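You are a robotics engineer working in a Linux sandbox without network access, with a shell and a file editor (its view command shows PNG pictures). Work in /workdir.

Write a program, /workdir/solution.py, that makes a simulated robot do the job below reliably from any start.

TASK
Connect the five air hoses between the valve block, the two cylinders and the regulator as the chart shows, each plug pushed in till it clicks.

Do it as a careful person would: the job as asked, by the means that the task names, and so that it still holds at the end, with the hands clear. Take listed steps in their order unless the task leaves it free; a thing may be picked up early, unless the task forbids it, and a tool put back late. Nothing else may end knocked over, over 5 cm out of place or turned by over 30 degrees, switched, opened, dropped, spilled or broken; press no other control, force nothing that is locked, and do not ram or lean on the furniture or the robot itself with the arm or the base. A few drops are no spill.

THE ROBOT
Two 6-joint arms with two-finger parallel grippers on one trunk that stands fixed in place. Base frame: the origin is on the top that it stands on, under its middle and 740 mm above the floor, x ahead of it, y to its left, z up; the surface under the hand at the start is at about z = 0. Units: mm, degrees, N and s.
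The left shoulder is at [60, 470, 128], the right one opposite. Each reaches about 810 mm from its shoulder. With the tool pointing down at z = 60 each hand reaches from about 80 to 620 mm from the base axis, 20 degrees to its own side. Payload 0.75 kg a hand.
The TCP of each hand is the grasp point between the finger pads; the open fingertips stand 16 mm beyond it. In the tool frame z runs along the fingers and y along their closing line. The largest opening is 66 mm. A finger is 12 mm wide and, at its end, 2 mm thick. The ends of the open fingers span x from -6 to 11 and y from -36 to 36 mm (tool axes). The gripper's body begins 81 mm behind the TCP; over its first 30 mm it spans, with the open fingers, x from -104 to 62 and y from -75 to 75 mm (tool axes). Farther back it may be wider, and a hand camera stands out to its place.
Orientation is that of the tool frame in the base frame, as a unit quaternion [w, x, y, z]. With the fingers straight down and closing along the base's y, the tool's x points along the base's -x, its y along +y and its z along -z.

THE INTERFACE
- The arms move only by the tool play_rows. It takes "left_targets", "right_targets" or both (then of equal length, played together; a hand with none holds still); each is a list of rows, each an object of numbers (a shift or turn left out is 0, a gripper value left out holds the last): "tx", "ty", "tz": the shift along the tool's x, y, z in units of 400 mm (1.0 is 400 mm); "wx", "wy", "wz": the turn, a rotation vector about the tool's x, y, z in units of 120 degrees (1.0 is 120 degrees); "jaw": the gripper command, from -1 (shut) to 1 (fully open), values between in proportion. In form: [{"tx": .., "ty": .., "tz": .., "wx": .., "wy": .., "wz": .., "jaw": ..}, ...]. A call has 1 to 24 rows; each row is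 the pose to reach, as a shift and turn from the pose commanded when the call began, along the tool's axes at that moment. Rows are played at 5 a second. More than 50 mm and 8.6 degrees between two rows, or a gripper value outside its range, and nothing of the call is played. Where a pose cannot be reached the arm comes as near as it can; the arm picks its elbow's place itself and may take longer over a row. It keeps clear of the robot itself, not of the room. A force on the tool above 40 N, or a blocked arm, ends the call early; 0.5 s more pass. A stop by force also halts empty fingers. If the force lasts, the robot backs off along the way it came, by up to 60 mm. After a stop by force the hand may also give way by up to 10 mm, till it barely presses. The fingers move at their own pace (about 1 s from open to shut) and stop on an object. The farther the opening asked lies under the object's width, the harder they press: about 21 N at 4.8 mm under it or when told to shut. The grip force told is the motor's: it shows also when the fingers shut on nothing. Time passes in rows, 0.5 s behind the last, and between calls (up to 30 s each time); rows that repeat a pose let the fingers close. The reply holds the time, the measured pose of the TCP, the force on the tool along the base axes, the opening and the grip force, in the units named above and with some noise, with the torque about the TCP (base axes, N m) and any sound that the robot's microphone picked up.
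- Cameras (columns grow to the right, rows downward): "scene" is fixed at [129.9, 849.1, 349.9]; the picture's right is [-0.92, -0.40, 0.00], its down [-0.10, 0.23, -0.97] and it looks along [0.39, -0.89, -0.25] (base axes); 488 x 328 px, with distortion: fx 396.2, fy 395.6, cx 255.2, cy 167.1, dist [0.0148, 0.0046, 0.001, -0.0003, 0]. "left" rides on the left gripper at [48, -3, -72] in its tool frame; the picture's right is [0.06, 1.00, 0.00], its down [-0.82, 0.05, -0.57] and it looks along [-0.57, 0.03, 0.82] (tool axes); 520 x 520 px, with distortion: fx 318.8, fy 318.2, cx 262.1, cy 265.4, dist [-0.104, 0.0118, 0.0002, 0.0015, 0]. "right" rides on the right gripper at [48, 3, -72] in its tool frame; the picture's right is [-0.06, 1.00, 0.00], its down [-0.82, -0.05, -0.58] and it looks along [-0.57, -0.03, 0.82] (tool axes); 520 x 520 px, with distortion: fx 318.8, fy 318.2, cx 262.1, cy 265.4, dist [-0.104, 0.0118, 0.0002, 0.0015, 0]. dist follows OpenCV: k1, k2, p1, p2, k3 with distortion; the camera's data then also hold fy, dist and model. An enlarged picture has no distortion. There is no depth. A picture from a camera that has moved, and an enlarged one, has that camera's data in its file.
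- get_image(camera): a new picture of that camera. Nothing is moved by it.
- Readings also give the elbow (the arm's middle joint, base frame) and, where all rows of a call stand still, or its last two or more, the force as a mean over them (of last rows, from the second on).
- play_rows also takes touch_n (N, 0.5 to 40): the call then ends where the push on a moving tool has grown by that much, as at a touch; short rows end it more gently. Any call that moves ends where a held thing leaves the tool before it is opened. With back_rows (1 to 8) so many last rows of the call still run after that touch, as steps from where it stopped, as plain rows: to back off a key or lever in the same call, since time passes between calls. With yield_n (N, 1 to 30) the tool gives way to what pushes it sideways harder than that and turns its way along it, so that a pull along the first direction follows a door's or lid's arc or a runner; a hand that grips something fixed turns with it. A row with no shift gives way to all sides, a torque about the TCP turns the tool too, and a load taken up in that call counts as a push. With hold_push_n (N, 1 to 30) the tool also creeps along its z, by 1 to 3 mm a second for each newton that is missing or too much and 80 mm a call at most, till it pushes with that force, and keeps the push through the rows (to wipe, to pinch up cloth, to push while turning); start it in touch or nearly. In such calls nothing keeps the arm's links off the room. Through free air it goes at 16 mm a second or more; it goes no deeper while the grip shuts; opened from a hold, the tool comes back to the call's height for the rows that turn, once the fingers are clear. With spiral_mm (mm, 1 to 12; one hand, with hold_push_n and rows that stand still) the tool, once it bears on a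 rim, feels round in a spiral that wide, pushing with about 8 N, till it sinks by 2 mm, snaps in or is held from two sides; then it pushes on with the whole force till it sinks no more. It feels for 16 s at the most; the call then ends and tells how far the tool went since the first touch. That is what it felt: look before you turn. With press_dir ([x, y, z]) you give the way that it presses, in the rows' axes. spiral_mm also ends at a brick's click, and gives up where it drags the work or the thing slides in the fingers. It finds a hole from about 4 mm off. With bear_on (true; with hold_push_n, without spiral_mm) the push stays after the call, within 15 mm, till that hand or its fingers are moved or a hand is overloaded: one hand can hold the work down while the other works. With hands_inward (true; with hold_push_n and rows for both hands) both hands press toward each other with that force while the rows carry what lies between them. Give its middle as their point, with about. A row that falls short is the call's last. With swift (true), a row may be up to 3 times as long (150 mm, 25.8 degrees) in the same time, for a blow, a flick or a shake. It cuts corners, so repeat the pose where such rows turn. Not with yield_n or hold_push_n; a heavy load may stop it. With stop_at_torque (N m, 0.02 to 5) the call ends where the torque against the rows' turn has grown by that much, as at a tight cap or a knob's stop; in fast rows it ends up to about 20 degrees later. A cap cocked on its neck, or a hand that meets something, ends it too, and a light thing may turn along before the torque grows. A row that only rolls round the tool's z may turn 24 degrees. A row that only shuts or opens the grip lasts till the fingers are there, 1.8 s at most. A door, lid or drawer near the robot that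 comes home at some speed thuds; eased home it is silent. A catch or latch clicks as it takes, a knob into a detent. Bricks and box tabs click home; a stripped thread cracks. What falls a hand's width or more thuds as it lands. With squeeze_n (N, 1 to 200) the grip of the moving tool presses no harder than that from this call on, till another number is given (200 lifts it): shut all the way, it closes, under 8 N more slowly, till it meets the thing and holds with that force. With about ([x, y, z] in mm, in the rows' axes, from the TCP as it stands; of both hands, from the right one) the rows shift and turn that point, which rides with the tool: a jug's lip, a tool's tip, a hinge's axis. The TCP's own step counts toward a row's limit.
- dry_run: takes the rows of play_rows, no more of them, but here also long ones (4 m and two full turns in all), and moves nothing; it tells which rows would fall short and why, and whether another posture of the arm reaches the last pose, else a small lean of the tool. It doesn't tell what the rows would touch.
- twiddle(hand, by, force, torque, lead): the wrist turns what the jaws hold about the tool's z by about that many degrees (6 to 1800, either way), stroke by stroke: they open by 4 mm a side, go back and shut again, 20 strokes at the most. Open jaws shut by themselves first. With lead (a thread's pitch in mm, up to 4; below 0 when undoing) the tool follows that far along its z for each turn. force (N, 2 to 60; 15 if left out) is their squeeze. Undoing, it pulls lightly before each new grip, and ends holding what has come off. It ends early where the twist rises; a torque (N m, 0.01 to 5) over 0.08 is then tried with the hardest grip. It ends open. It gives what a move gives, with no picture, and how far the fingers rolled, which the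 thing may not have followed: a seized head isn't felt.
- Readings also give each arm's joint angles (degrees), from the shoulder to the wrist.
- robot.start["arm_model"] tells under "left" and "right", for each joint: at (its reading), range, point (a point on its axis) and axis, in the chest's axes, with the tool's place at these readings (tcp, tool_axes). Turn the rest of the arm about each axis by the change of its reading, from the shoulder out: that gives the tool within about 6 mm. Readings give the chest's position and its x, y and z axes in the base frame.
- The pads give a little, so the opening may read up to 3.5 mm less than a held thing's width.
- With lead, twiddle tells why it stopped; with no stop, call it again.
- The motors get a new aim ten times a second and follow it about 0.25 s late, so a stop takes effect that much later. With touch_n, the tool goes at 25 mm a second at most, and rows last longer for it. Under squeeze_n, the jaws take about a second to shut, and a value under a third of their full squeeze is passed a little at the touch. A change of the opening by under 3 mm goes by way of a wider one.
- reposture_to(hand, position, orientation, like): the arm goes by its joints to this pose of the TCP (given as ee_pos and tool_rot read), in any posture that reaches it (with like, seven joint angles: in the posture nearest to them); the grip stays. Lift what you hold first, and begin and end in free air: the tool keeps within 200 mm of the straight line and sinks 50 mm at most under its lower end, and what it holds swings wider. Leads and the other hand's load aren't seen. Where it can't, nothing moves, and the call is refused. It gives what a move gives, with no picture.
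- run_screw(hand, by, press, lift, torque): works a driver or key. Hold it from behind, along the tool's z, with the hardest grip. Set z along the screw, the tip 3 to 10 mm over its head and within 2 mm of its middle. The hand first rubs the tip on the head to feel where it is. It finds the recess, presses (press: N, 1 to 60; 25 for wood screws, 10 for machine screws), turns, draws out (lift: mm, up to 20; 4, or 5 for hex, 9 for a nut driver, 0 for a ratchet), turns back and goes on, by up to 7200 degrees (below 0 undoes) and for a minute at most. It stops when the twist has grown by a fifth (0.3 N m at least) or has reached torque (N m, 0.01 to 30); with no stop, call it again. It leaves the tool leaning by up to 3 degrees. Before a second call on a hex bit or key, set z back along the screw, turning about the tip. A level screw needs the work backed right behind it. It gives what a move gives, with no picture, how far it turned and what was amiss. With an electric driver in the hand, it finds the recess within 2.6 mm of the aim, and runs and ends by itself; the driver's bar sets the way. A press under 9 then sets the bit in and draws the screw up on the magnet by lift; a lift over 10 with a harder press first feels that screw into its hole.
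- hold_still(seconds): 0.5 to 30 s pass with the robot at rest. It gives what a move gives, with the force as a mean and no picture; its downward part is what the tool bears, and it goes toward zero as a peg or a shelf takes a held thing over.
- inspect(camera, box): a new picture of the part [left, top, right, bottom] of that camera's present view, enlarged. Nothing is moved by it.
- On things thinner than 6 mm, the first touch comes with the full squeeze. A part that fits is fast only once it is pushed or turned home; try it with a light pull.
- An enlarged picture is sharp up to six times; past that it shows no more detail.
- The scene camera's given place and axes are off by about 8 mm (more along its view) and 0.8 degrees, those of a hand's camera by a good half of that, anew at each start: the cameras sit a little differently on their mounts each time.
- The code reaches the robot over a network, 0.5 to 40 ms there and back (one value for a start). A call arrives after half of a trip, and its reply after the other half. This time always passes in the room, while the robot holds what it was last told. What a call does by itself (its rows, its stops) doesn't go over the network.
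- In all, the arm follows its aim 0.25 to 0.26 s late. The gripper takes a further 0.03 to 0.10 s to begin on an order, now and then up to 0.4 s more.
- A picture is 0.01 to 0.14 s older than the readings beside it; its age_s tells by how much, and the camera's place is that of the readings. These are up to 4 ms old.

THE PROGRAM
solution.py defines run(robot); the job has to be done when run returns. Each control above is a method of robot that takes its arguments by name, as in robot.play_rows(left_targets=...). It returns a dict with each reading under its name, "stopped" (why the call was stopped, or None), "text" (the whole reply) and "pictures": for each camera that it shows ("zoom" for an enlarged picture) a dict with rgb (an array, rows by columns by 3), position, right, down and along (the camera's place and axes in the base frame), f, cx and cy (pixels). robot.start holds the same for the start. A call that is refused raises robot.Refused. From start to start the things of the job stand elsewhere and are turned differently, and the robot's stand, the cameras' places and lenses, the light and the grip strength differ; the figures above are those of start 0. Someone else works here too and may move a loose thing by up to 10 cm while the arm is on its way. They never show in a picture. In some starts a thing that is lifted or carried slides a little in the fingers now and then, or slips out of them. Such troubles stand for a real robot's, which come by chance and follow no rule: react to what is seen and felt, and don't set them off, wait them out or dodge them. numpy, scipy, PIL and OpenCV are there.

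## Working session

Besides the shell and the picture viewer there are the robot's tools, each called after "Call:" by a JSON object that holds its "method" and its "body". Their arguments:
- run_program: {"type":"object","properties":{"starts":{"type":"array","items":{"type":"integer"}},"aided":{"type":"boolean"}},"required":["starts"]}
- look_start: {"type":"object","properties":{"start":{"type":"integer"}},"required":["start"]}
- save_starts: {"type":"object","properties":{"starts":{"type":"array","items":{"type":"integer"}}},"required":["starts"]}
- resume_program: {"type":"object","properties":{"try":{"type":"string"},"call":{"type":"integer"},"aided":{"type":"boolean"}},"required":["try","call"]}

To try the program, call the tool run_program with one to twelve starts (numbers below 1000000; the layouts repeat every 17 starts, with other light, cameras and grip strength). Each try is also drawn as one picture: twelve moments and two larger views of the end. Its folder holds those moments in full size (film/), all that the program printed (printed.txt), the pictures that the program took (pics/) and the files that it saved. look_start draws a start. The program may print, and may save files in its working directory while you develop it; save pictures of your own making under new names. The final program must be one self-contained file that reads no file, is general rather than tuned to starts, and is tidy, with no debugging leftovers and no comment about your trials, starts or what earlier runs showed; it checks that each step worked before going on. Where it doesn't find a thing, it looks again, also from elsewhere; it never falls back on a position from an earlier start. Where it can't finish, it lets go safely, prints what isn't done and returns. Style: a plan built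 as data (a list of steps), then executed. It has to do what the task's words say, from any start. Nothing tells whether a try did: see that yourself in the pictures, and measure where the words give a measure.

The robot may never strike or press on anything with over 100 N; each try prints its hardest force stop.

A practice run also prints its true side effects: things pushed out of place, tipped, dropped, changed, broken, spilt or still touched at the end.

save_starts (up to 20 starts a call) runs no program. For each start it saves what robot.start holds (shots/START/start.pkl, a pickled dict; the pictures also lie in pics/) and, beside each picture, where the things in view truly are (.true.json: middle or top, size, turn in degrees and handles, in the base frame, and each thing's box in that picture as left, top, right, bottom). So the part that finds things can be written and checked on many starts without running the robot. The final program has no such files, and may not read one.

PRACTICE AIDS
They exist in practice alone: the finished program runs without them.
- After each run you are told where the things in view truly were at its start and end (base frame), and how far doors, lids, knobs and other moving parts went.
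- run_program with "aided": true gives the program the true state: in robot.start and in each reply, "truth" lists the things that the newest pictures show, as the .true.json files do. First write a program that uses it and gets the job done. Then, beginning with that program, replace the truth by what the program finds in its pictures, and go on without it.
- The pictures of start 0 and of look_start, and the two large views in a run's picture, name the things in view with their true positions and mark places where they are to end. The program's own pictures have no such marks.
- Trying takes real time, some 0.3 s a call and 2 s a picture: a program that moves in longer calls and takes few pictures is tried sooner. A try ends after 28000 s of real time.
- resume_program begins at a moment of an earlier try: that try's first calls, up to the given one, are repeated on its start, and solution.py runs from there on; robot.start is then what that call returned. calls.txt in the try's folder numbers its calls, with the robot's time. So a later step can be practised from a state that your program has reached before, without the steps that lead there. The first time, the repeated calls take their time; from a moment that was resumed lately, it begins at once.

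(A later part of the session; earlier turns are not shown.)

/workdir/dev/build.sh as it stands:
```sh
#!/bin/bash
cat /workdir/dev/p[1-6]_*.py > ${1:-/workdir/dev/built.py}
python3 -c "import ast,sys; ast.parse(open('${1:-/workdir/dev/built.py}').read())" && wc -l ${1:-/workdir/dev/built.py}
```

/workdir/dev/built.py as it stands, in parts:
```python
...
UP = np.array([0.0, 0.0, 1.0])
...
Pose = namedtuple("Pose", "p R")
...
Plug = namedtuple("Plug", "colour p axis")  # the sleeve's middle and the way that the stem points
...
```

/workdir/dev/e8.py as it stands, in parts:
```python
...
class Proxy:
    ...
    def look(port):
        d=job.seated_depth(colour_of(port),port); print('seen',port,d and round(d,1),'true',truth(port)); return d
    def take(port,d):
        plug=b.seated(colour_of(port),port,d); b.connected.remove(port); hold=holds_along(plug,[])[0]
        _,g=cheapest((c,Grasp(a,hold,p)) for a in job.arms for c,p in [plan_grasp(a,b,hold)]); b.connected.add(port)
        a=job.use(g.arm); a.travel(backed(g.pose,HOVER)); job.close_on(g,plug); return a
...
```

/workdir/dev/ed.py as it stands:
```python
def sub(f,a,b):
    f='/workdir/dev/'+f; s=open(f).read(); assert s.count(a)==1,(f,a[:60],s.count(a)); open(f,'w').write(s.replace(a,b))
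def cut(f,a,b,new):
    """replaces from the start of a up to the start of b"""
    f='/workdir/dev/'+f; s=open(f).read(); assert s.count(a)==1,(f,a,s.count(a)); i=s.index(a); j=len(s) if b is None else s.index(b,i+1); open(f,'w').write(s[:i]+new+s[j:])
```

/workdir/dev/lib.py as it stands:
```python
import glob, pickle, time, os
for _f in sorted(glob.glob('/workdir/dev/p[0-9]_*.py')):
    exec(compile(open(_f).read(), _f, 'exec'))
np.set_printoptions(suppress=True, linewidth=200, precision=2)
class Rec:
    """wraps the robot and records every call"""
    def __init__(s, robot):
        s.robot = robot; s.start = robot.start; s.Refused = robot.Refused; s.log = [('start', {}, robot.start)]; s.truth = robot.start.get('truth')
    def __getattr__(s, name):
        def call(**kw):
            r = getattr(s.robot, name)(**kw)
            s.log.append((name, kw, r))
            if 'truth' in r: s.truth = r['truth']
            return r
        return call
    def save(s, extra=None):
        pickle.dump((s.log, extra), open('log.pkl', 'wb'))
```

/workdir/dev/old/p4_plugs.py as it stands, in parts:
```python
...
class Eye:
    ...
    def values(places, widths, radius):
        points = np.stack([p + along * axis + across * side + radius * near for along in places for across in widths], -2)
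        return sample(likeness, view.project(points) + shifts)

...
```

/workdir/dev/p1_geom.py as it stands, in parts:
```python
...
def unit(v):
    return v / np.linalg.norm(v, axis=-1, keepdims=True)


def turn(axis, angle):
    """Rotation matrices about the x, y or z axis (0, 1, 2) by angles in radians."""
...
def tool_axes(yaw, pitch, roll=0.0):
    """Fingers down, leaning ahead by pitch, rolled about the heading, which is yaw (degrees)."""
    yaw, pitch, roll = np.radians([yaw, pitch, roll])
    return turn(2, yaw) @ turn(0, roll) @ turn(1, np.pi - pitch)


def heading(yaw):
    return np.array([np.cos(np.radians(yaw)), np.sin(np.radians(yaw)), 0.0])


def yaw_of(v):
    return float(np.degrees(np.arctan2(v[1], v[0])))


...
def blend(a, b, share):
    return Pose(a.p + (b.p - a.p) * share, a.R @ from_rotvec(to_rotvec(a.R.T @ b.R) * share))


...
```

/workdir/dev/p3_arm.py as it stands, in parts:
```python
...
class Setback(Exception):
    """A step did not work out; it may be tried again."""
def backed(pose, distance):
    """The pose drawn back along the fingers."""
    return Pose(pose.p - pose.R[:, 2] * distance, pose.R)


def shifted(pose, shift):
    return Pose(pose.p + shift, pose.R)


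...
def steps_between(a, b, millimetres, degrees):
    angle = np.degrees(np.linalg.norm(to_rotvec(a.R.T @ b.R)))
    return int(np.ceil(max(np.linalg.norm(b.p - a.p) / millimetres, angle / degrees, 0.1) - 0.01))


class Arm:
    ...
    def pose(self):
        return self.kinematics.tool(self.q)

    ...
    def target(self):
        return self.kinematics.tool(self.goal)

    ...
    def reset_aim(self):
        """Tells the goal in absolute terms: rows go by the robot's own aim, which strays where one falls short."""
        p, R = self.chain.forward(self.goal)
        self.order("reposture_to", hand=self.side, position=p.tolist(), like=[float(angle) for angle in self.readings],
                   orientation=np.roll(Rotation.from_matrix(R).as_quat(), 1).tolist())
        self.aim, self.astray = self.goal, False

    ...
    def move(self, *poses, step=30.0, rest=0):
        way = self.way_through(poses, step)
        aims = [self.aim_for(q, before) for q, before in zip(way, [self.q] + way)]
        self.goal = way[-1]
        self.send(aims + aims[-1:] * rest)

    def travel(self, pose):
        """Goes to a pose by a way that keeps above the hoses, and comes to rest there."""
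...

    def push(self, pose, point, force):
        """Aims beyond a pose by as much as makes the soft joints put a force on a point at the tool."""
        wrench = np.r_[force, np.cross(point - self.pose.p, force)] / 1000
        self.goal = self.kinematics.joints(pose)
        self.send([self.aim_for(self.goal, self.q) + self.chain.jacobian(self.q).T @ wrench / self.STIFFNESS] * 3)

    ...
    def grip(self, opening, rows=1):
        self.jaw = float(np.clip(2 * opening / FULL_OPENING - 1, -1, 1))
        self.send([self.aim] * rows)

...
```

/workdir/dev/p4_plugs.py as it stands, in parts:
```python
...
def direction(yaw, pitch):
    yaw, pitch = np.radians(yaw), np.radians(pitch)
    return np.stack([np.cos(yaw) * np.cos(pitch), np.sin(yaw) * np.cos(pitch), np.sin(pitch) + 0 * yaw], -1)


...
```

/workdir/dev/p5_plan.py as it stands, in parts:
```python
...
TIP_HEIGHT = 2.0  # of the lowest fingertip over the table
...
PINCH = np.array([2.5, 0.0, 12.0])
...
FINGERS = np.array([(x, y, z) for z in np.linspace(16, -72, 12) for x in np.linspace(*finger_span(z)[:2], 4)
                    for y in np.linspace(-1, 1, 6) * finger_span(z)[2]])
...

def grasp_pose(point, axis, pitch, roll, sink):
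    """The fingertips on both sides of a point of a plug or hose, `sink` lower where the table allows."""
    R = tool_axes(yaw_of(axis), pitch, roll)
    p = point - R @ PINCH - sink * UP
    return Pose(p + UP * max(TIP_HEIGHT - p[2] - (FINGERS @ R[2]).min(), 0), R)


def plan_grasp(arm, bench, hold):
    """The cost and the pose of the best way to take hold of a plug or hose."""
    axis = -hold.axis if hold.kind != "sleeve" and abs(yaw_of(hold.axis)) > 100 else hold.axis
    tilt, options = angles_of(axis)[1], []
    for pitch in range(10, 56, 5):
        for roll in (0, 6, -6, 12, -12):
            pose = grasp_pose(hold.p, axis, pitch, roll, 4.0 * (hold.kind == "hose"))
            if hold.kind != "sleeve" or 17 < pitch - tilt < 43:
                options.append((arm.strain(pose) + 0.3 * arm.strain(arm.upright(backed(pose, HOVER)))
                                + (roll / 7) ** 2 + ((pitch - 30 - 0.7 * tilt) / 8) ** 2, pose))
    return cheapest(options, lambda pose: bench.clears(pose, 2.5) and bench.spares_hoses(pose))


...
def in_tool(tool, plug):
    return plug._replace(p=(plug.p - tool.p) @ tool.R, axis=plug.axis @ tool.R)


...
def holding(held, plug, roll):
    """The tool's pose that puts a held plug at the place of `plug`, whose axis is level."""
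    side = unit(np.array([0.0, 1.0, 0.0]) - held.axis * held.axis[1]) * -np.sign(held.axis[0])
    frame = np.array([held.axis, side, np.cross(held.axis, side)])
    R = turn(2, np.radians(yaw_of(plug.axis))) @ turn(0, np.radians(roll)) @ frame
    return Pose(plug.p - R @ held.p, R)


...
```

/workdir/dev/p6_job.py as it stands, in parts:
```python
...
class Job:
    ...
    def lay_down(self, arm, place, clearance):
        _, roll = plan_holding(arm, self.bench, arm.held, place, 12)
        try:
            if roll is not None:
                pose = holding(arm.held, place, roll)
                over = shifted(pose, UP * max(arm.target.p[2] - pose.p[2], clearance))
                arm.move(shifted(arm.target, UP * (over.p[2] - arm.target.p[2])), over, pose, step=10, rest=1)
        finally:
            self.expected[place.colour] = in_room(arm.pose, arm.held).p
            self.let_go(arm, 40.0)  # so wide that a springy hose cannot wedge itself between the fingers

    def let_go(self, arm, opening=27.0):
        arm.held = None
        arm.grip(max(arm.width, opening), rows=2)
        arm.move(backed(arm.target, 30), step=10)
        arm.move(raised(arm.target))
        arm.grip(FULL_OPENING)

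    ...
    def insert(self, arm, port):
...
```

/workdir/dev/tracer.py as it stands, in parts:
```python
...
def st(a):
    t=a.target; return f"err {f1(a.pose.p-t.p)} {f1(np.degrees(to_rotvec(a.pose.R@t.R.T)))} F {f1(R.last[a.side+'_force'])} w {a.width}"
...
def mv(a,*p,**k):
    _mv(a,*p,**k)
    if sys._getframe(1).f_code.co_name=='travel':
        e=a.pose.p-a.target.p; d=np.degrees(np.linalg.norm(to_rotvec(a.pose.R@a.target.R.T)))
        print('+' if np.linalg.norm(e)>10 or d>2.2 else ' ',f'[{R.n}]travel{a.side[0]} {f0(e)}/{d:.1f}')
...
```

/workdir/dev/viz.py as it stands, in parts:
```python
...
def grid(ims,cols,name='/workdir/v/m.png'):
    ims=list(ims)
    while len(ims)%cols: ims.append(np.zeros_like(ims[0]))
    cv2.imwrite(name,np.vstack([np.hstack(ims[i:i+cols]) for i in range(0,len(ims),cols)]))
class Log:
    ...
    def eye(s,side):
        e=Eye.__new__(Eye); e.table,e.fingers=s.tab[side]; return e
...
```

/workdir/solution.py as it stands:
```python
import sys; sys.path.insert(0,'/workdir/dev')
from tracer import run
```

View /workdir/v/m.png

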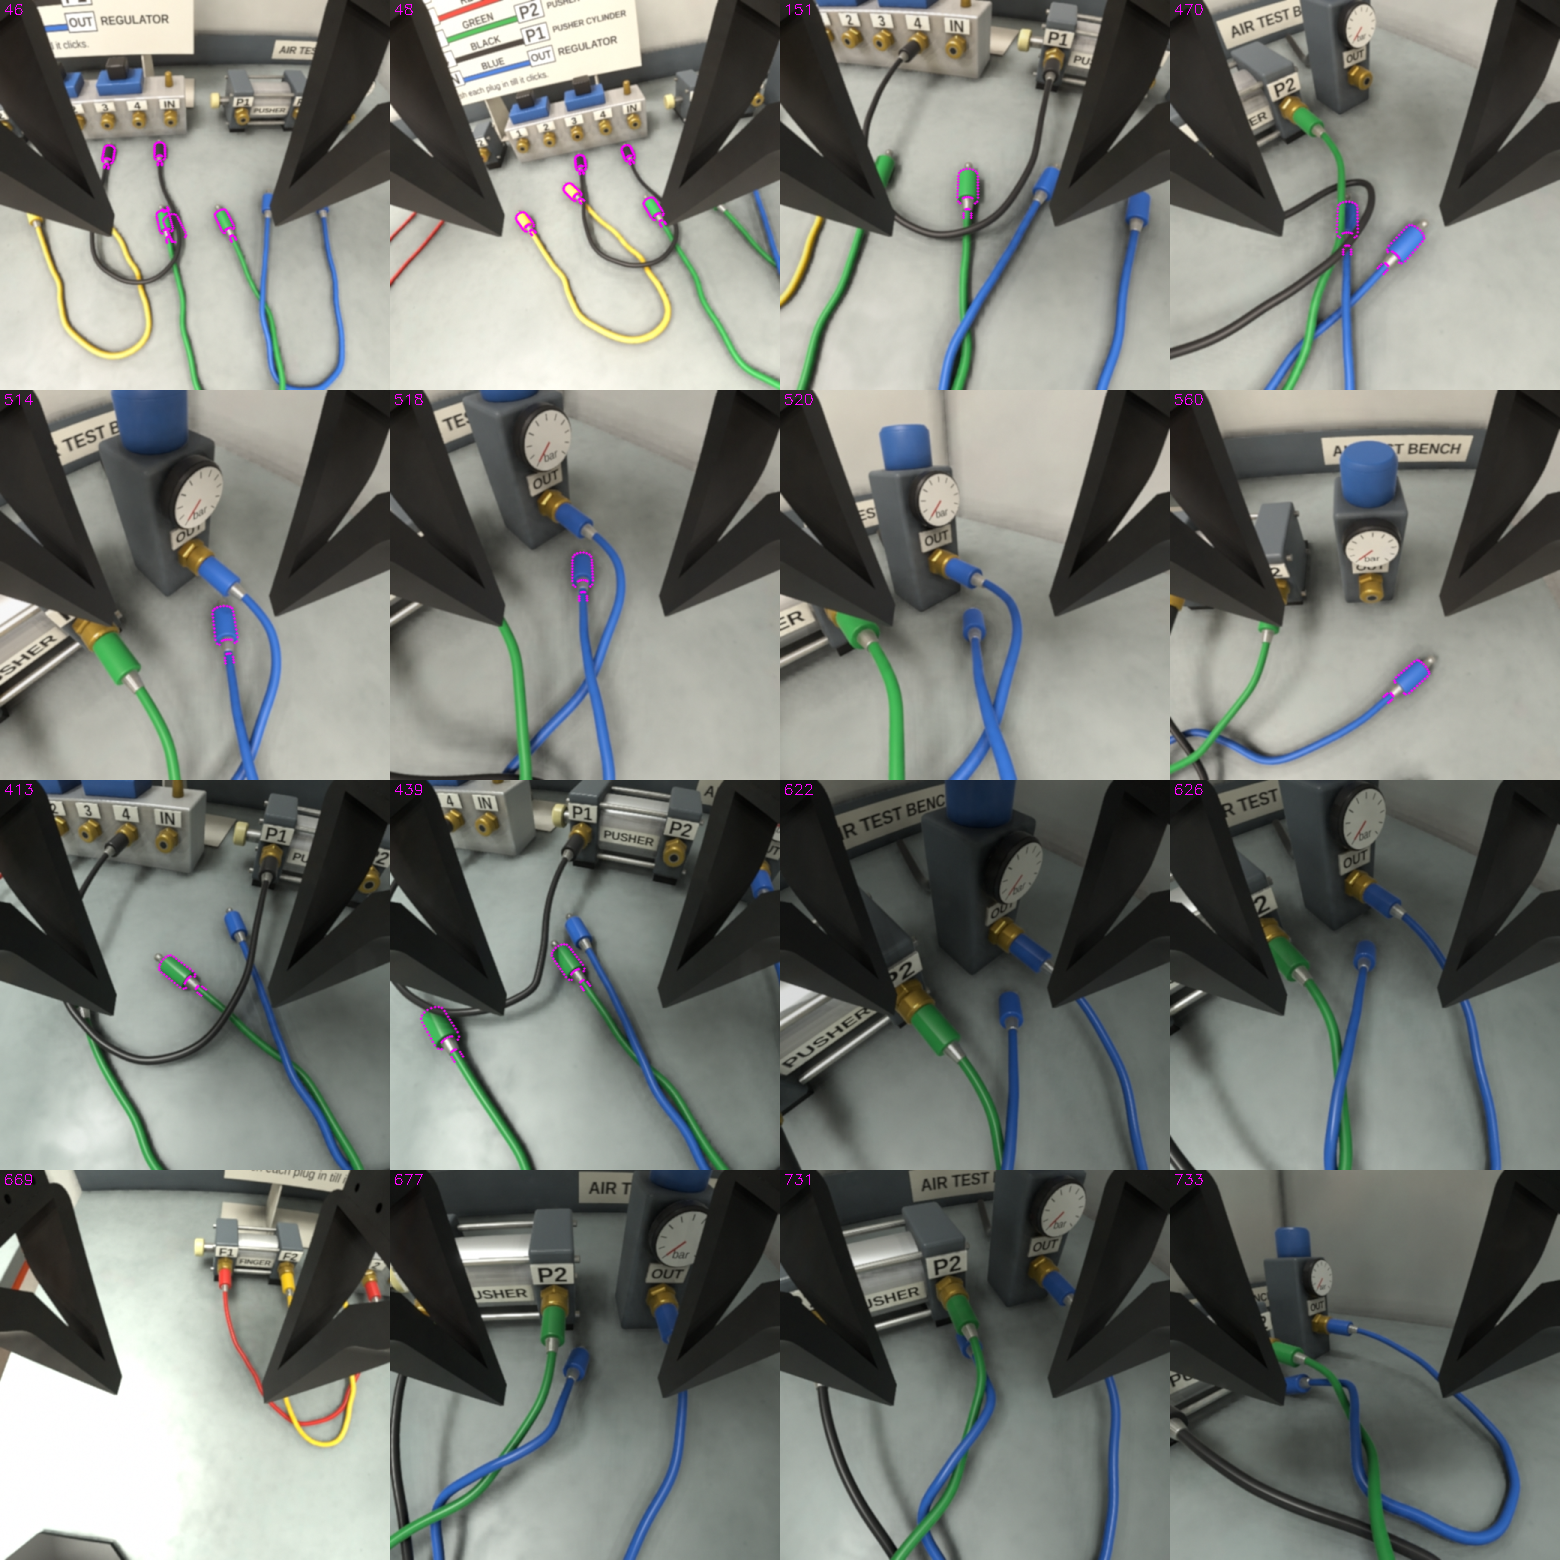

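```bash
cd /workdir; cat dev/e8.py | head -50; grep -n -A14 "^#\[518\]" runs/024_start6817/trace.txt | cut -c1-220; grep -n -A14 "^#\[527\]" runs/024_start6851/trace.txt | cut -c1-220; python3 - <<'E'
import pickle,numpy as np
for run,a,b in (('024_start6817',527,535),('024_start6834',547,554),('024_start6851',537,545),('024_start6800',743,751)):
    print(run)
    for n,kw,extra,r in pickle.load(open(f'/workdir/runs/{run}/events.pkl','rb')):
        if a<=n<=b: print(' ',n,len(list(kw.values())[0]),r['right_ee_pos'],r['right_force'],r['right_grip_width'],[e[:70] for e in extra if 'heard' in e])
E
```

```text
import sys; sys.path.insert(0,'/workdir/dev')
import lib
from lib import *
class Proxy:
    def __init__(s,robot,start): s.robot=robot; s.start=start; s.Refused=robot.Refused; s.truth=None; s.last=None
    def __getattr__(s,name):
        def call(**kw):
            r=getattr(s.robot,name)(**kw)
            if r.get('pictures') and 'truth' in r: s.truth=r['truth']
            if name=='play_rows': s.last=r
            if r.get('heard') or r.get('stopped'): print('   HEARD',r.get('heard'),r.get('stopped'))
            return r
        return call
def restore(robot,run):
    start,pics,tab=pickle.load(open(f'/workdir/runs/{run}/log.pkl','rb'))
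    P=Proxy(robot,start); job=Job(P)
    now=robot.hold_still(seconds=0.5)
    for a in job.arms:
        n=max(k for k in pics if pics[k]['side']==a.side); a.kinematics.error=pics[n]['error']
        a.eye=Eye.__new__(Eye); a.eye.table,a.eye.fingers=tab[a.side]
        a.take(now); a.aim=a.goal=a.q; a.reset_aim()
    job.calibration.bench=pics[max(pics)]['bench']; job.bench.connected=set(PORT_ROW)
    return P,job
def run(robot):
    P,job=restore(robot,'020_start1853'); b=job.bench
    def truth(port):
        T=[t['centre'] for t in P.truth if t['name']==colour_of(port)+' hose plug']
        return min(T,key=lambda c:np.linalg.norm(c-b.port(port)))
    def look(port):
        d=job.seated_depth(colour_of(port),port); print('seen',port,d and round(d,1),'true',truth(port)); return d
    def take(port,d):
        plug=b.seated(colour_of(port),port,d); b.connected.remove(port); hold=holds_along(plug,[])[0]
        _,g=cheapest((c,Grasp(a,hold,p)) for a in job.arms for c,p in [plan_grasp(a,b,hold)]); b.connected.add(port)
        a=job.use(g.arm); a.travel(backed(g.pose,HOVER)); job.close_on(g,plug); return a
    port='P1'
    d=look(port); a=take(port,d)
    for F in (4,8,12,17,22,27,31,34):
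        job.press(a,port,0.0,0.0,F); print('push',F,round(job.depth_in(a,port),1),np.round(P.last[a.side+'_force'],1))
    a.relax(); job.let_go(a); d=look(port)
    for top in (3,6,9,12,16,20):
        if d is None: break
        a=take(port,d); 
        for F in (top*.5,top,top):
            pose=job.at_port(a,port,job.depth_in(a,port)-0.5,0.0); a.push(pose,in_room(a.pose,a.held).p,-F*b.inward)
            print('  pull',F,round(job.depth_in(a,port),1),np.round(P.last[a.side+'_force'],1))
        a.relax(); job.let_go(a); d=look(port)
335:#[518] blu 472,-345,11 -42,-12
336-  crowd [(0, np.float32(0.6)), (22, np.float32(0.0)), (36, np.float32(0.0)), (48, np.float32(0.5)), (60, np.float32(1.0)), (72, np.float32(3.6)), (84, np.float32(3.1))] hose z 16,21,25,24,19,14
337-+ >IN R hose36 c0.0 p25
338-  [519]travelr -0,2,1/0.6
339-  aimed shift [0.0, 0.0, 0.0]
340-    [524] crept [-0.6, 1.7, -0.2] [-0.7, 1.1, 0.3] bias [-0.0, 0.0, 0.1, -0.6, 0.0, 0.3]
341-    [528] crept [0.6, 1.3, 0.3] [0.7, 1.2, 1.0] [-0.2, 1.0, -0.0] bias [-0.1, -0.0, 0.5, -1.1, -0.1, 0.9]
342-  [528] before shut err [-0.2, 1.0, -0.0] [0.1, 0.1, 0.1] F [0.9, 2.0, 3.8] w 17.8 z 26.4
343-  [529] shut err [0.2, -0.0, -0.8] [0.1, -0.1, -0.3] F [1.0, 1.2, 4.2] w 4.7 24.2
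344-      [530] heard pop stopped None
345-+ [534] laid down 335,-322
346-  [535]travelr -0,-1,-4/0.9
347-  [536]travell -4,-0,-2/0.7
348-  [537] seated red depth 13.9 share 0.86 
349-  [538]travell -4,-0,-1/0.7
338:#[527] blu 473,-345,10 -41,-13
339-  crowd [(0, np.float32(0.4)), (22, np.float32(0.0)), (36, np.float32(0.0)), (48, np.float32(0.4)), (60, np.float32(0.8)), (72, np.float32(3.1)), (84, np.float32(3.4))] hose z 15,21,23,25,27,29
340-+ >IN R hose36 c0.0 p25
341-  [528]travelr 1,2,-1/0.8
342-  aimed shift [0.3, 0.4, 0.0]
343-    [533] crept [-0.8, 0.5, -1.1] [0.2, 1.5, 1.6] bias [0.1, 0.1, 0.0, -0.6, 0.2, 0.3]
344-    [538] crept [-0.7, 0.6, -2.1] [-0.3, 0.7, 0.6] [-0.5, 1.4, 0.7] [-0.0, 0.8, 0.5] bias [-0.1, 0.0, 0.2, -0.9, -0.0, 0.5]
345-  [538] before shut err [-0.0, 0.8, 0.5] [0.0, -0.0, 0.2] F [1.1, 1.9, 2.8] w 17.5 z 26.6
346-  [539] shut err [0.8, -0.6, 0.4] [-0.0, 0.1, 0.1] F [1.7, 2.2, 2.6] w 4.8 30.7
347-+ [544] laid down 336,-322
348-  [545]travelr -3,-1,-2/0.5
349-  [546] view blue [352.2, -375.8, 8.5] [-64.0, 0.1] 0.86
350-  [547]travelr -0,0,1/0.8
351-  [549] view blue [352.4, -375.9, 8.6] [-64.0, 0.1] 0.86
352-  [553] view blue [352.1, -375.8, 8.6] [-64.0, 0.1] 0.91
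024_start6817
  527 2 [444.7, -305.5, 35.3] [1.2, 2.3, 4.3] 17.8 []
  528 2 [445.9, -307.5, 27.9] [0.9, 2.0, 3.8] 17.8 []
  529 2 [446.3, -308.5, 27.1] [1.0, 1.2, 4.2] 4.7 []
  530 16 [323.7, -306.8, 18.1] [-1.0, 1.5, 5.9] 4.7 ['heard: pop']
  531 2 [321.9, -301.7, 18.6] [0.9, 3.5, 3.7] 39.0 []
  532 3 [309.4, -304.1, 44.3] [5.2, 5.1, -4.0] 39.8 []
  533 3 [278.5, -285.6, 96.6] [1.6, 0.0, -5.1] 39.8 []
  534 1 [278.7, -284.9, 97.7] [1.7, 1.5, -4.2] 65.8 []
  535 10 [303.7, -400.6, 215.4] [-2.0, -0.5, -4.5] 65.8 []
024_start6834
  547 2 [445.9, -309.5, 28.7] [1.7, 2.4, 4.3] 17.7 []
  548 2 [446.0, -310.5, 27.6] [1.2, 1.7, 3.6] 5.1 []
  549 16 [327.8, -308.1, 19.4] [0.6, 1.8, 3.5] 5.1 []
  550 2 [327.1, -305.9, 19.1] [-1.0, 2.1, 4.9] 39.8 []
  551 3 [312.2, -306.5, 46.3] [5.1, 3.5, -4.9] 40.0 []
  552 3 [286.9, -289.9, 94.2] [-0.9, -3.4, -3.2] 40.0 []
  553 1 [287.1, -289.5, 95.0] [-0.9, -1.1, -2.9] 65.9 ['heard: thud']
  554 9 [329.4, -312.8, 156.2] [-5.7, -3.0, -3.3] 65.9 []
024_start6851
  537 2 [445.9, -306.6, 29.0] [-0.1, 2.3, 3.2] 17.5 []
  538 2 [446.4, -307.2, 28.8] [1.1, 1.9, 2.8] 17.5 []
  539 2 [447.3, -308.6, 28.7] [1.7, 2.2, 2.6] 4.8 []
  540 16 [326.7, -305.7, 19.6] [0.4, 1.0, 4.3] 4.9 []
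  541 2 [326.4, -305.4, 19.2] [0.8, 0.9, 3.2] 40.4 []
  542 3 [310.1, -303.0, 45.3] [5.2, 4.0, -4.1] 40.4 []
  543 3 [279.3, -283.6, 92.1] [-0.6, -3.7, -2.7] 40.4 []
  544 1 [279.2, -282.7, 93.9] [-1.0, -4.2, -1.4] 65.9 []
  545 10 [330.1, -313.2, 156.2] [-3.7, -0.9, -1.6] 65.9 []
024_start6800
  743 2 [407.5, -221.0, 40.7] [0.3, 1.6, 3.0] 18.0 []
  744 2 [409.6, -225.2, 34.0] [0.8, 2.1, 3.5] 18.0 []
  745 2 [410.4, -226.4, 33.9] [0.5, -0.9, 3.3] 4.5 []
  746 13 [318.9, -221.9, 21.7] [3.3, 4.0, 4.5] 4.4 ['heard: pop']
  747 2 [317.4, -222.8, 20.3] [0.6, 1.8, 1.9] 40.6 []
  748 3 [302.8, -221.1, 46.1] [0.9, -0.9, -6.2] 40.6 []
  749 2 [276.8, -212.9, 99.0] [2.0, -0.5, -6.7] 40.6 []
  750 1 [275.2, -211.8, 99.9] [1.0, 0.1, -4.1] 65.6 []
  751 11 [302.6, -397.5, 213.6] [-5.2, -1.4, -4.1] 65.6 []
```

```bash
cd /workdir; cat > dev/e9.py <<'E'
import sys; sys.path.insert(0,'/workdir/dev')
from viz import *
from e8 import Proxy
def restore(robot,run,call,connected):
    L=Log(run); P=Proxy(robot,L.start); job=Job(P); now=robot.hold_still(seconds=0.5)
    for a in job.arms:
        n=max(k for k in L.pics if L.pics[k]['side']==a.side and k<=call); a.kinematics.error=L.pics[n]['error']
        a.eye=L.eye(a.side); a.take(now); a.aim=a.goal=a.q
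    job.calibration.bench=L.pics[max(k for k in L.pics if k<=call)]['bench']; job.bench.connected=set(connected)
    return P,job,L
def scene_box(L,p,half=45):
    s=L.start['pictures']['scene']; X=(p-np.array(s['position']))@np.array([s['right'],s['down'],s['along']]).T
    u,v=X[:2]/X[2]*s['f']+[s['cx'],s['cy']]; return [int(u-half),int(v-half),int(u+half),int(v+half)]
def run(robot):
    mode=open('/workdir/dev/mode.txt').read().split()
    P,job,L=restore(robot,'024_start6817',529,set(PORT_ROW)-{'IN'}); a=job.arms[1]; a.jaw=-1.; job.arms[0].parked=True
    print('width',a.width,a.pose.p); ims=[]; box=scene_box(L,np.array([410,-320,40.]))
    def shot():
        h=cv2.resize(np.rot90(a.look().rgb,2)[...,::-1].copy(),(320,320),interpolation=cv2.INTER_AREA)
        z=cv2.resize(robot.inspect(camera='scene',box=box)['pictures']['zoom']['rgb'][...,::-1],(320,320),interpolation=cv2.INTER_AREA)
        ims.append(np.vstack([h,z]))
    p0=a.target; shot()
    R1=turn(2,np.radians(30))@p0.R; end=Pose(p0.p+[-122,0,-9],R1); lift=float(mode[0])
    up=shifted(p0,UP*lift); over=Pose(np.r_[end.p[:2],up.p[2]],R1)
    a.move(up,step=10,rest=1)
    for k in (.15,.3,.45,.6,.75,.9,1):
        a.move(blend(up,over,k),step=10,rest=1); print(k,np.round(a.pose.p-a.target.p,1),P.last['right_force']); shot()
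    a.move(end,step=10,rest=1); shot(); job.let_go(a,40.); shot()
    grid(ims,5,'tug.png')
E
echo 3 > dev/mode.txt; printf "import sys; sys.path.insert(0,'/workdir/dev')\nfrom e9 import run\n" > solution.py; sed -n '527,531p' runs/024_start6817/calls.txt
```

```text
527 653.8 s play_rows
528 654.7 s play_rows
529 655.8 s play_rows
530 659.7 s play_rows
531 661.0 s play_rows
```

Call:
{"method": "resume_program", "body": {"try": "024_start6817", "call": 529}}

```text
start 6817: the program crashed; ended at 668 s after 29 calls; force stops 1, the hardest at 69 N; side effects: wa blue is still touched; picture: runs/025_start6817/film.png
truly, at the start (base frame, mm): red air hose middle [353.0, 368.0, 4.0]; red hose plug middle [485.0, 343.0, 9.0], turned -119.0 degrees; red hose plug middle [445.0, 270.0, 9.0], turned -119.0 degrees; yellow air hose middle [284.0, 37.0, 4.0]; yellow hose plug middle [373.0, 138.0, 9.0], turned -59.0 degrees; yellow hose plug middle [415.0, 66.0, 9.0], turned -59.0 degrees; green air hose middle [228.0, -108.0, 5.0]; green hose plug middle [355.0, -44.0, 8.0], turned -78.0 degrees; green hose plug middle [351.0, -122.0, 9.0], turned -74.0 degrees; black air hose middle [359.0, -4.0, 9.0]; black hose plug middle [484.0, 50.0, 8.0], turned -90.0 degrees; black hose plug middle [484.0, -34.0, 9.0], turned -89.0 degrees; blue air hose middle [247.0, -199.0, 6.0]; blue hose plug middle [373.0, -187.0, 9.0], turned -106.0 degrees; blue hose plug middle [369.0, -264.0, 9.0], turned -101.0 degrees; hose chart middle [676.0, 109.0, 197.0], turned -94.0 degrees
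truly, at the end (base frame, mm): red air hose middle [380.0, 206.0, 23.0]; red hose plug middle [496.0, 315.0, 45.0], turned -90.0 degrees; red hose plug middle [496.0, 95.0, 45.0], turned -90.0 degrees; yellow air hose middle [371.0, 186.0, 25.0]; yellow hose plug middle [496.0, 225.0, 45.0], turned -90.0 degrees; yellow hose plug middle [496.0, 145.0, 45.0], turned -90.0 degrees; green air hose middle [397.0, -115.0, 23.0]; green hose plug middle [496.0, 44.0, 45.0], turned -87.0 degrees; green hose plug middle [496.0, -269.0, 45.0], turned -92.0 degrees; black air hose middle [391.0, -130.0, 33.0]; black hose plug middle [496.0, -6.0, 45.0], turned -88.0 degrees; black hose plug middle [496.0, -170.0, 45.0], turned -90.0 degrees; blue air hose middle [344.0, -269.0, 11.0]; blue hose plug middle [359.0, -346.0, 9.0], turned 61.0 degrees; blue hose plug middle [341.0, -406.0, 11.0], turned 5.0 degrees
width 4.7 [ 444.01 -320.35   25.64]
0.15 [ 5.3 -6.   0.8] [12.7, 4.8, -1.2]
0.3 [ 9.2 -7.6  3.2] [16.3, 4.5, -1.8]
0.45 [ 9.9 -6.2  4. ] [15.0, 5.0, -0.3]
   HEARD pop None
0.6 [ 0.  -2.7 -2.2] [6.7, 5.5, -3.9]
0.75 [ 0.4 -4.2 -2. ] [5.9, 4.9, -3.6]
0.9 [ 1.6 -2.6 -0.8] [6.4, 5.0, -3.2]
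1 [ 1.4 -3.3 -0.5] [5.9, 6.0, -3.2]
   HEARD None stopped in row 1 (right hand): the force on the tool passed its limit at 69 N (the readings are from after the stop); the commanded pose is now the measured one
Traceback (most recent call last):
  File "/workdir/dev/e9.py", line 28, in run
    a.move(end,step=10,rest=1); shot(); job.let_go(a,40.); shot()
                                        ~~~~~~~~~~^^^^^^^
  File "/workdir/dev/p6_job.py", line 283, in let_go
    arm.grip(max(arm.width, opening), rows=2)
    ~~~~~~~~^^^^^^^^^^^^^^^^^^^^^^^^^^^^^^^^^
  File "/workdir/dev/p3_arm.py", line 180, in grip
    self.send([self.aim] * rows)
    ~~~~~~~~~^^^^^^^^^^^^^^^^^^^
  File "/workdir/dev/p3_arm.py", line 108, in send
    self.order("play_rows", **{self.side + "_targets": rows})
    ~~~~~~~~~~^^^^^^^^^^^^^^^^^^^^^^^^^^^^^^^^^^^^^^^^^^^^^^^
  File "/workdir/dev/p3_arm.py", line 95, in order
    raise Setback(reply["stopped"])
lib.Setback: stopped in row 1 (right hand): the force on the tool passed its limit at 69 N (the readings are from after the stop); the commanded pose is now the measured one
```

```bash
cd /workdir; ls runs/025_start6817/pics | grep png | tail -20 | tr '\n' ' '; python3 - <<'E'
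import cv2,glob,numpy as np
fs=sorted(glob.glob('/workdir/runs/025_start6817/pics/*.png'))[-18:]
H=[cv2.resize(np.rot90(cv2.imread(f),2).copy(),(320,320),interpolation=cv2.INTER_AREA) for f in fs if 'right' in f]
Z=[cv2.resize(cv2.imread(f),(320,320),interpolation=cv2.INTER_AREA) for f in fs if 'zoom' in f]
ims=[np.vstack(x) for x in zip(H,Z)]; ims+=[ims[0]*0]*(10-len(ims))
cv2.imwrite('/workdir/v/m.png',np.vstack([np.hstack(ims[:5]),np.hstack(ims[5:])]))
E
```

```text
579_right.png 580_zoom.png 583_right.png 584_zoom.png 586_right.png 587_zoom.png 589_right.png 590_zoom.png 592_right.png 593_zoom.png 595_right.png 596_zoom.png 598_right.png 599_zoom.png 601_right.png 602_zoom.png 604_right.png 605_zoom.png 
```

View /workdir/v/m.png

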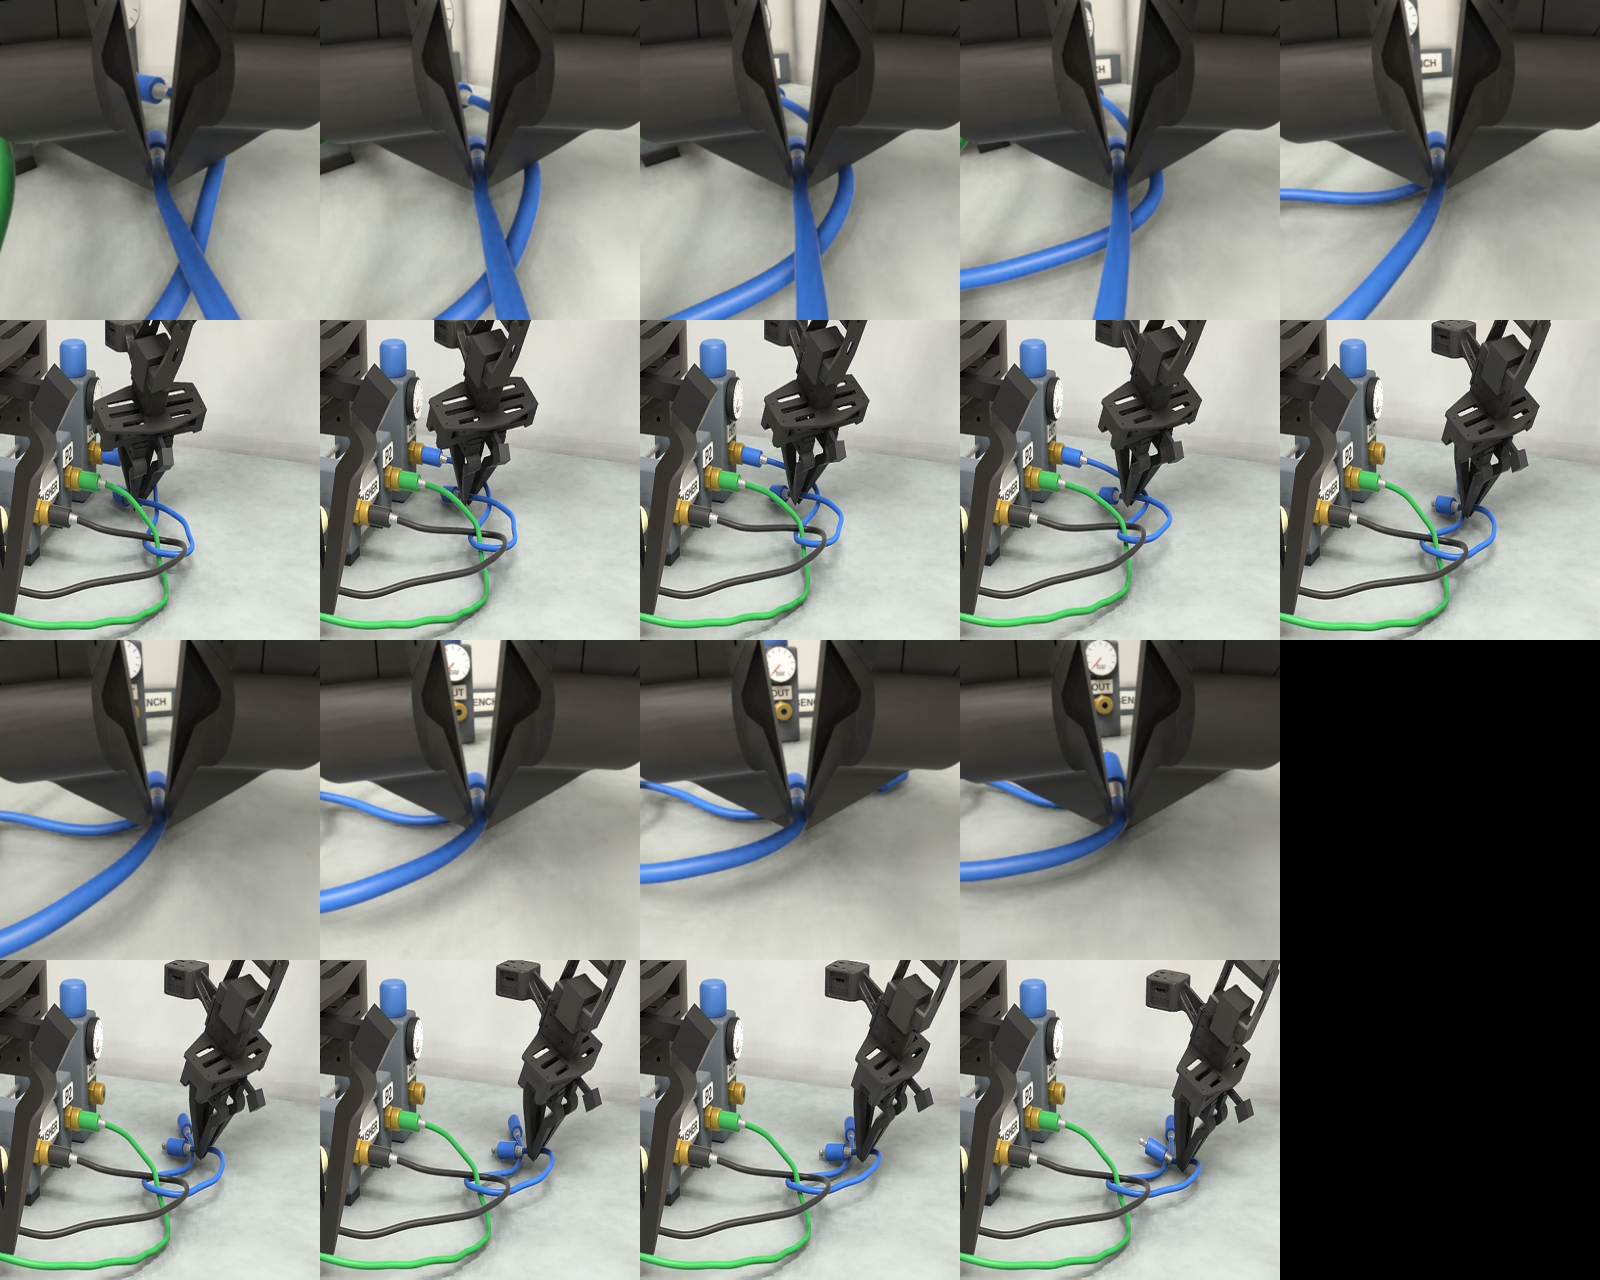

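```bash
cd /workdir; python3 - <<'E'
import sys; sys.path.insert(0,'/workdir/dev')
from ed import *
cut('e9.py',"    a.move(end,step=10,rest=1); shot()",None,'''    a.move(shifted(end,7*UP),step=10,rest=1); shot(); job.let_go(a,40.); shot()
    grid(ims,5,'tug.png')
    def tip(): return (a.pose.p+FINGERS@a.pose.R.T)[:,2].min()
    R=tool_axes(0,30)
    for h in (4,2,0.5,-1,-2.5):
        pose=Pose(np.array([400,-450,h-(FINGERS@R[2]).min()]),R)
        try:
            a.travel(backed(pose,30)); a.grip(5); a.move(pose,step=6,rest=1); print('h',h,'tip',round(tip(),1),P.last['right_force'])
            a.grip(40,rows=2); print('   open',round(tip(),1),P.last['right_force'],a.width)
            a.grip(0,rows=2); print('   shut',round(tip(),1),P.last['right_force'],a.width)
        except Setback as s: print('   stop',round(tip(),1),P.last['right_force'],a.width); break
    a.move(backed(a.target,60))
''')
E
echo 30 > dev/mode.txt
```

```text
(no output)
```

Call:
{"method": "resume_program", "body": {"try": "024_start6817", "call": 529}}

```text
start 6817: the program ran to its end; ended at 694 s after 48 calls; force stops 1, the hardest at 41 N; side effects: none; picture: runs/026_start6817/film.png
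truly, at the start (base frame, mm): red air hose middle [353.0, 368.0, 4.0]; red hose plug middle [485.0, 343.0, 9.0], turned -119.0 degrees; red hose plug middle [445.0, 270.0, 9.0], turned -119.0 degrees; yellow air hose middle [284.0, 37.0, 4.0]; yellow hose plug middle [373.0, 138.0, 9.0], turned -59.0 degrees; yellow hose plug middle [415.0, 66.0, 9.0], turned -59.0 degrees; green air hose middle [228.0, -108.0, 5.0]; green hose plug middle [355.0, -44.0, 8.0], turned -78.0 degrees; green hose plug middle [351.0, -122.0, 9.0], turned -74.0 degrees; black air hose middle [359.0, -4.0, 9.0]; black hose plug middle [484.0, 50.0, 8.0], turned -90.0 degrees; black hose plug middle [484.0, -34.0, 9.0], turned -89.0 degrees; blue air hose middle [247.0, -199.0, 6.0]; blue hose plug middle [373.0, -187.0, 9.0], turned -106.0 degrees; blue hose plug middle [369.0, -264.0, 9.0], turned -101.0 degrees; hose chart middle [676.0, 109.0, 197.0], turned -94.0 degrees
truly, at the end (base frame, mm): red air hose middle [380.0, 206.0, 23.0]; red hose plug middle [496.0, 315.0, 45.0], turned -90.0 degrees; red hose plug middle [496.0, 95.0, 45.0], turned -90.0 degrees; yellow air hose middle [371.0, 186.0, 25.0]; yellow hose plug middle [496.0, 225.0, 45.0], turned -90.0 degrees; yellow hose plug middle [496.0, 145.0, 45.0], turned -90.0 degrees; green air hose middle [398.0, -117.0, 23.0]; green hose plug middle [496.0, 44.0, 45.0], turned -87.0 degrees; green hose plug middle [496.0, -269.0, 45.0], turned -92.0 degrees; black air hose middle [392.0, -132.0, 32.0]; black hose plug middle [496.0, -170.0, 45.0], turned -90.0 degrees; blue air hose middle [371.0, -274.0, 21.0]; blue hose plug middle [330.0, -383.0, 9.0], turned 17.0 degrees; blue hose plug middle [496.0, -355.0,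 44.0], turned 89.0 degrees
width 4.7 [ 444.01 -320.35   25.64]
0.15 [ 1.8 -5.3 -1.8] [11.0, 5.3, -2.5]
0.3 [ 5.2 -6.6  0. ] [12.0, 4.2, -1.8]
0.45 [ 8.2 -6.5  2.4] [15.9, 4.6, -1.1]
0.6 [ 0.2 -2.4 -1.9] [7.1, 6.0, -1.7]
0.75 [ 0.6 -4.1 -2.1] [7.0, 5.0, -2.8]
0.9 [ 0.8 -3.  -1.5] [5.9, 5.6, -2.5]
1 [ 0.6 -3.2 -1.1] [6.3, 6.2, -2.0]
h 4 tip 1.2 [-18.2, 0.6, 16.7]
   open 1.4 [-9.0, -4.1, 5.6] 39.3
   shut 1.5 [-8.1, -0.6, 4.1] 0.0
h 2 tip 1.2 [-20.0, 1.9, 19.5]
   open 1.6 [-16.8, 7.2, 14.2] 38.3
   shut 1.4 [-17.0, -1.6, 14.6] 0.0
   HEARD None stopped in row 6 (right hand): the force on the tool passed its limit at 41 N (the readings are from after the stop); the commanded pose is now the measured one
   stop 1.5 [-1.4, 1.4, 6.0] 5.6
```

View /workdir/runs/026_start6817/tug.png

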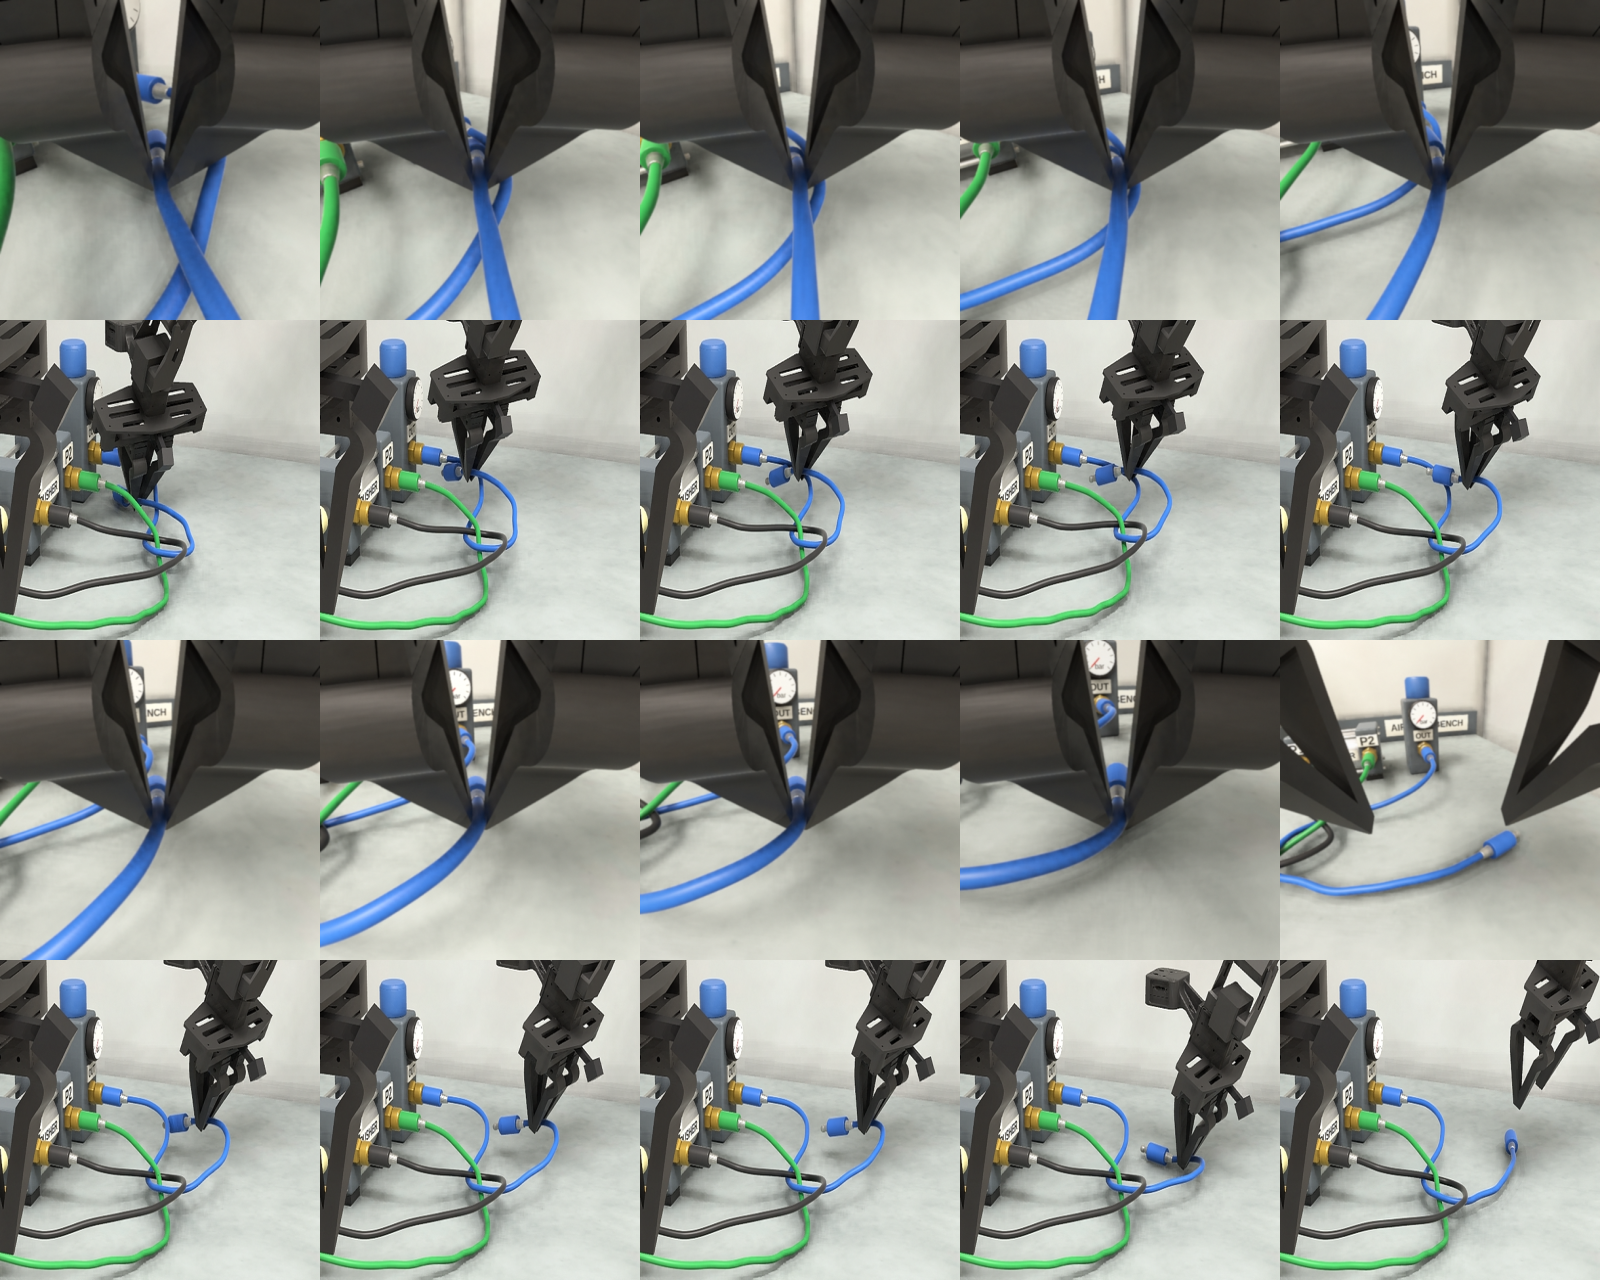

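```bash
cd /workdir; python3 - <<'E'
import sys; sys.path.insert(0,'/workdir/dev')
from ed import *
sub('p3_arm.py','''    def push(self, pose, point, force):''','''    def drag(self, pose):
        """Goes to a pose, or above it, in short steps: the hand rises over a hose that holds it back."""
        start, done, rise, lag = self.target, 0, 0.0, 0.0
        count = steps_between(start, pose, 16.0, 12.0)
        while done < count:
            if lag > 4.0 and self.target.p[2] < 70.0:
                rise += 15.0
            elif lag > 12.0:
                self.move(shifted(self.pose, -rise * UP), step=10)
                raise Setback("the hose is caught on something")
            else:
                done += 1
            self.move(shifted(blend(start, pose, done / count), rise * UP), step=10)
            lag = (self.target.p - self.pose.p) @ unit(pose.p - start.p + 1e-9)

    def push(self, pose, point, force):''')
cut('p5_plan.py','def grasp_pose(','def plan_grasp(','''def off_table(pose, height):
    """The pose, raised if need be till the lowest fingertip is at a height."""
    return shifted(pose, UP * max(height - pose.p[2] - (FINGERS @ pose.R[2]).min(), 0))


def grasp_pose(point, axis, pitch, roll, sink):
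    """The fingertips on both sides of a point of a plug or hose, `sink` lower where the table allows."""
    R = tool_axes(yaw_of(axis), pitch, roll)
    return off_table(Pose(point - R @ PINCH - sink * UP, R), TIP_HEIGHT)


''')
sub('p6_job.py','''                pose = holding(arm.held, place, roll)
''','''                pose = off_table(holding(arm.held, place, roll), TIP_HEIGHT + 3)
''')
sub('p6_job.py','''                arm.move(shifted(arm.target, UP * (over.p[2] - arm.target.p[2])), over, pose, step=10, rest=1)
''','''                arm.move(shifted(arm.target, UP * (over.p[2] - arm.target.p[2])), step=10)
                arm.drag(over)
                arm.move(pose, step=10, rest=1)
''')
sub('tracer.py','''    if sys._getframe(1).f_code.co_name=='travel':''','''    if sys._getframe(1).f_code.co_name=='drag':
        v=sys._getframe(1).f_locals; print(f"  [{R.n}]drag {v['done']}/{v['count']} rise {v['rise']:.0f} lag {(a.target.p-a.pose.p)@unit(v['pose'].p-v['start'].p+1e-9):.1f}",st(a))
    if sys._getframe(1).f_code.co_name=='travel':''')
cut('e9.py',"    p0=a.target; shot()",None,'''    a.reset_aim(); print(a.pose.p-a.target.p)
    mv=a.move
    def move(*p,**k): mv(*p,**k); print(np.round(a.target.p),np.round(a.pose.p-a.target.p,1),P.last['right_force'])
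    a.move=move
    a.held=in_tool(a.pose,Plug('blue',a.pose.p+a.pose.R@PINCH+4*UP,direction(-42.,-12.)))
    job.lay_down(a,Plug('blue',np.array([335,-322,10.5]),heading(-8.)),12.)
    shot(); grid(ims,1,'tug.png')
''')
E
dev/build.sh
```

```text
1785 /workdir/dev/built.py
```

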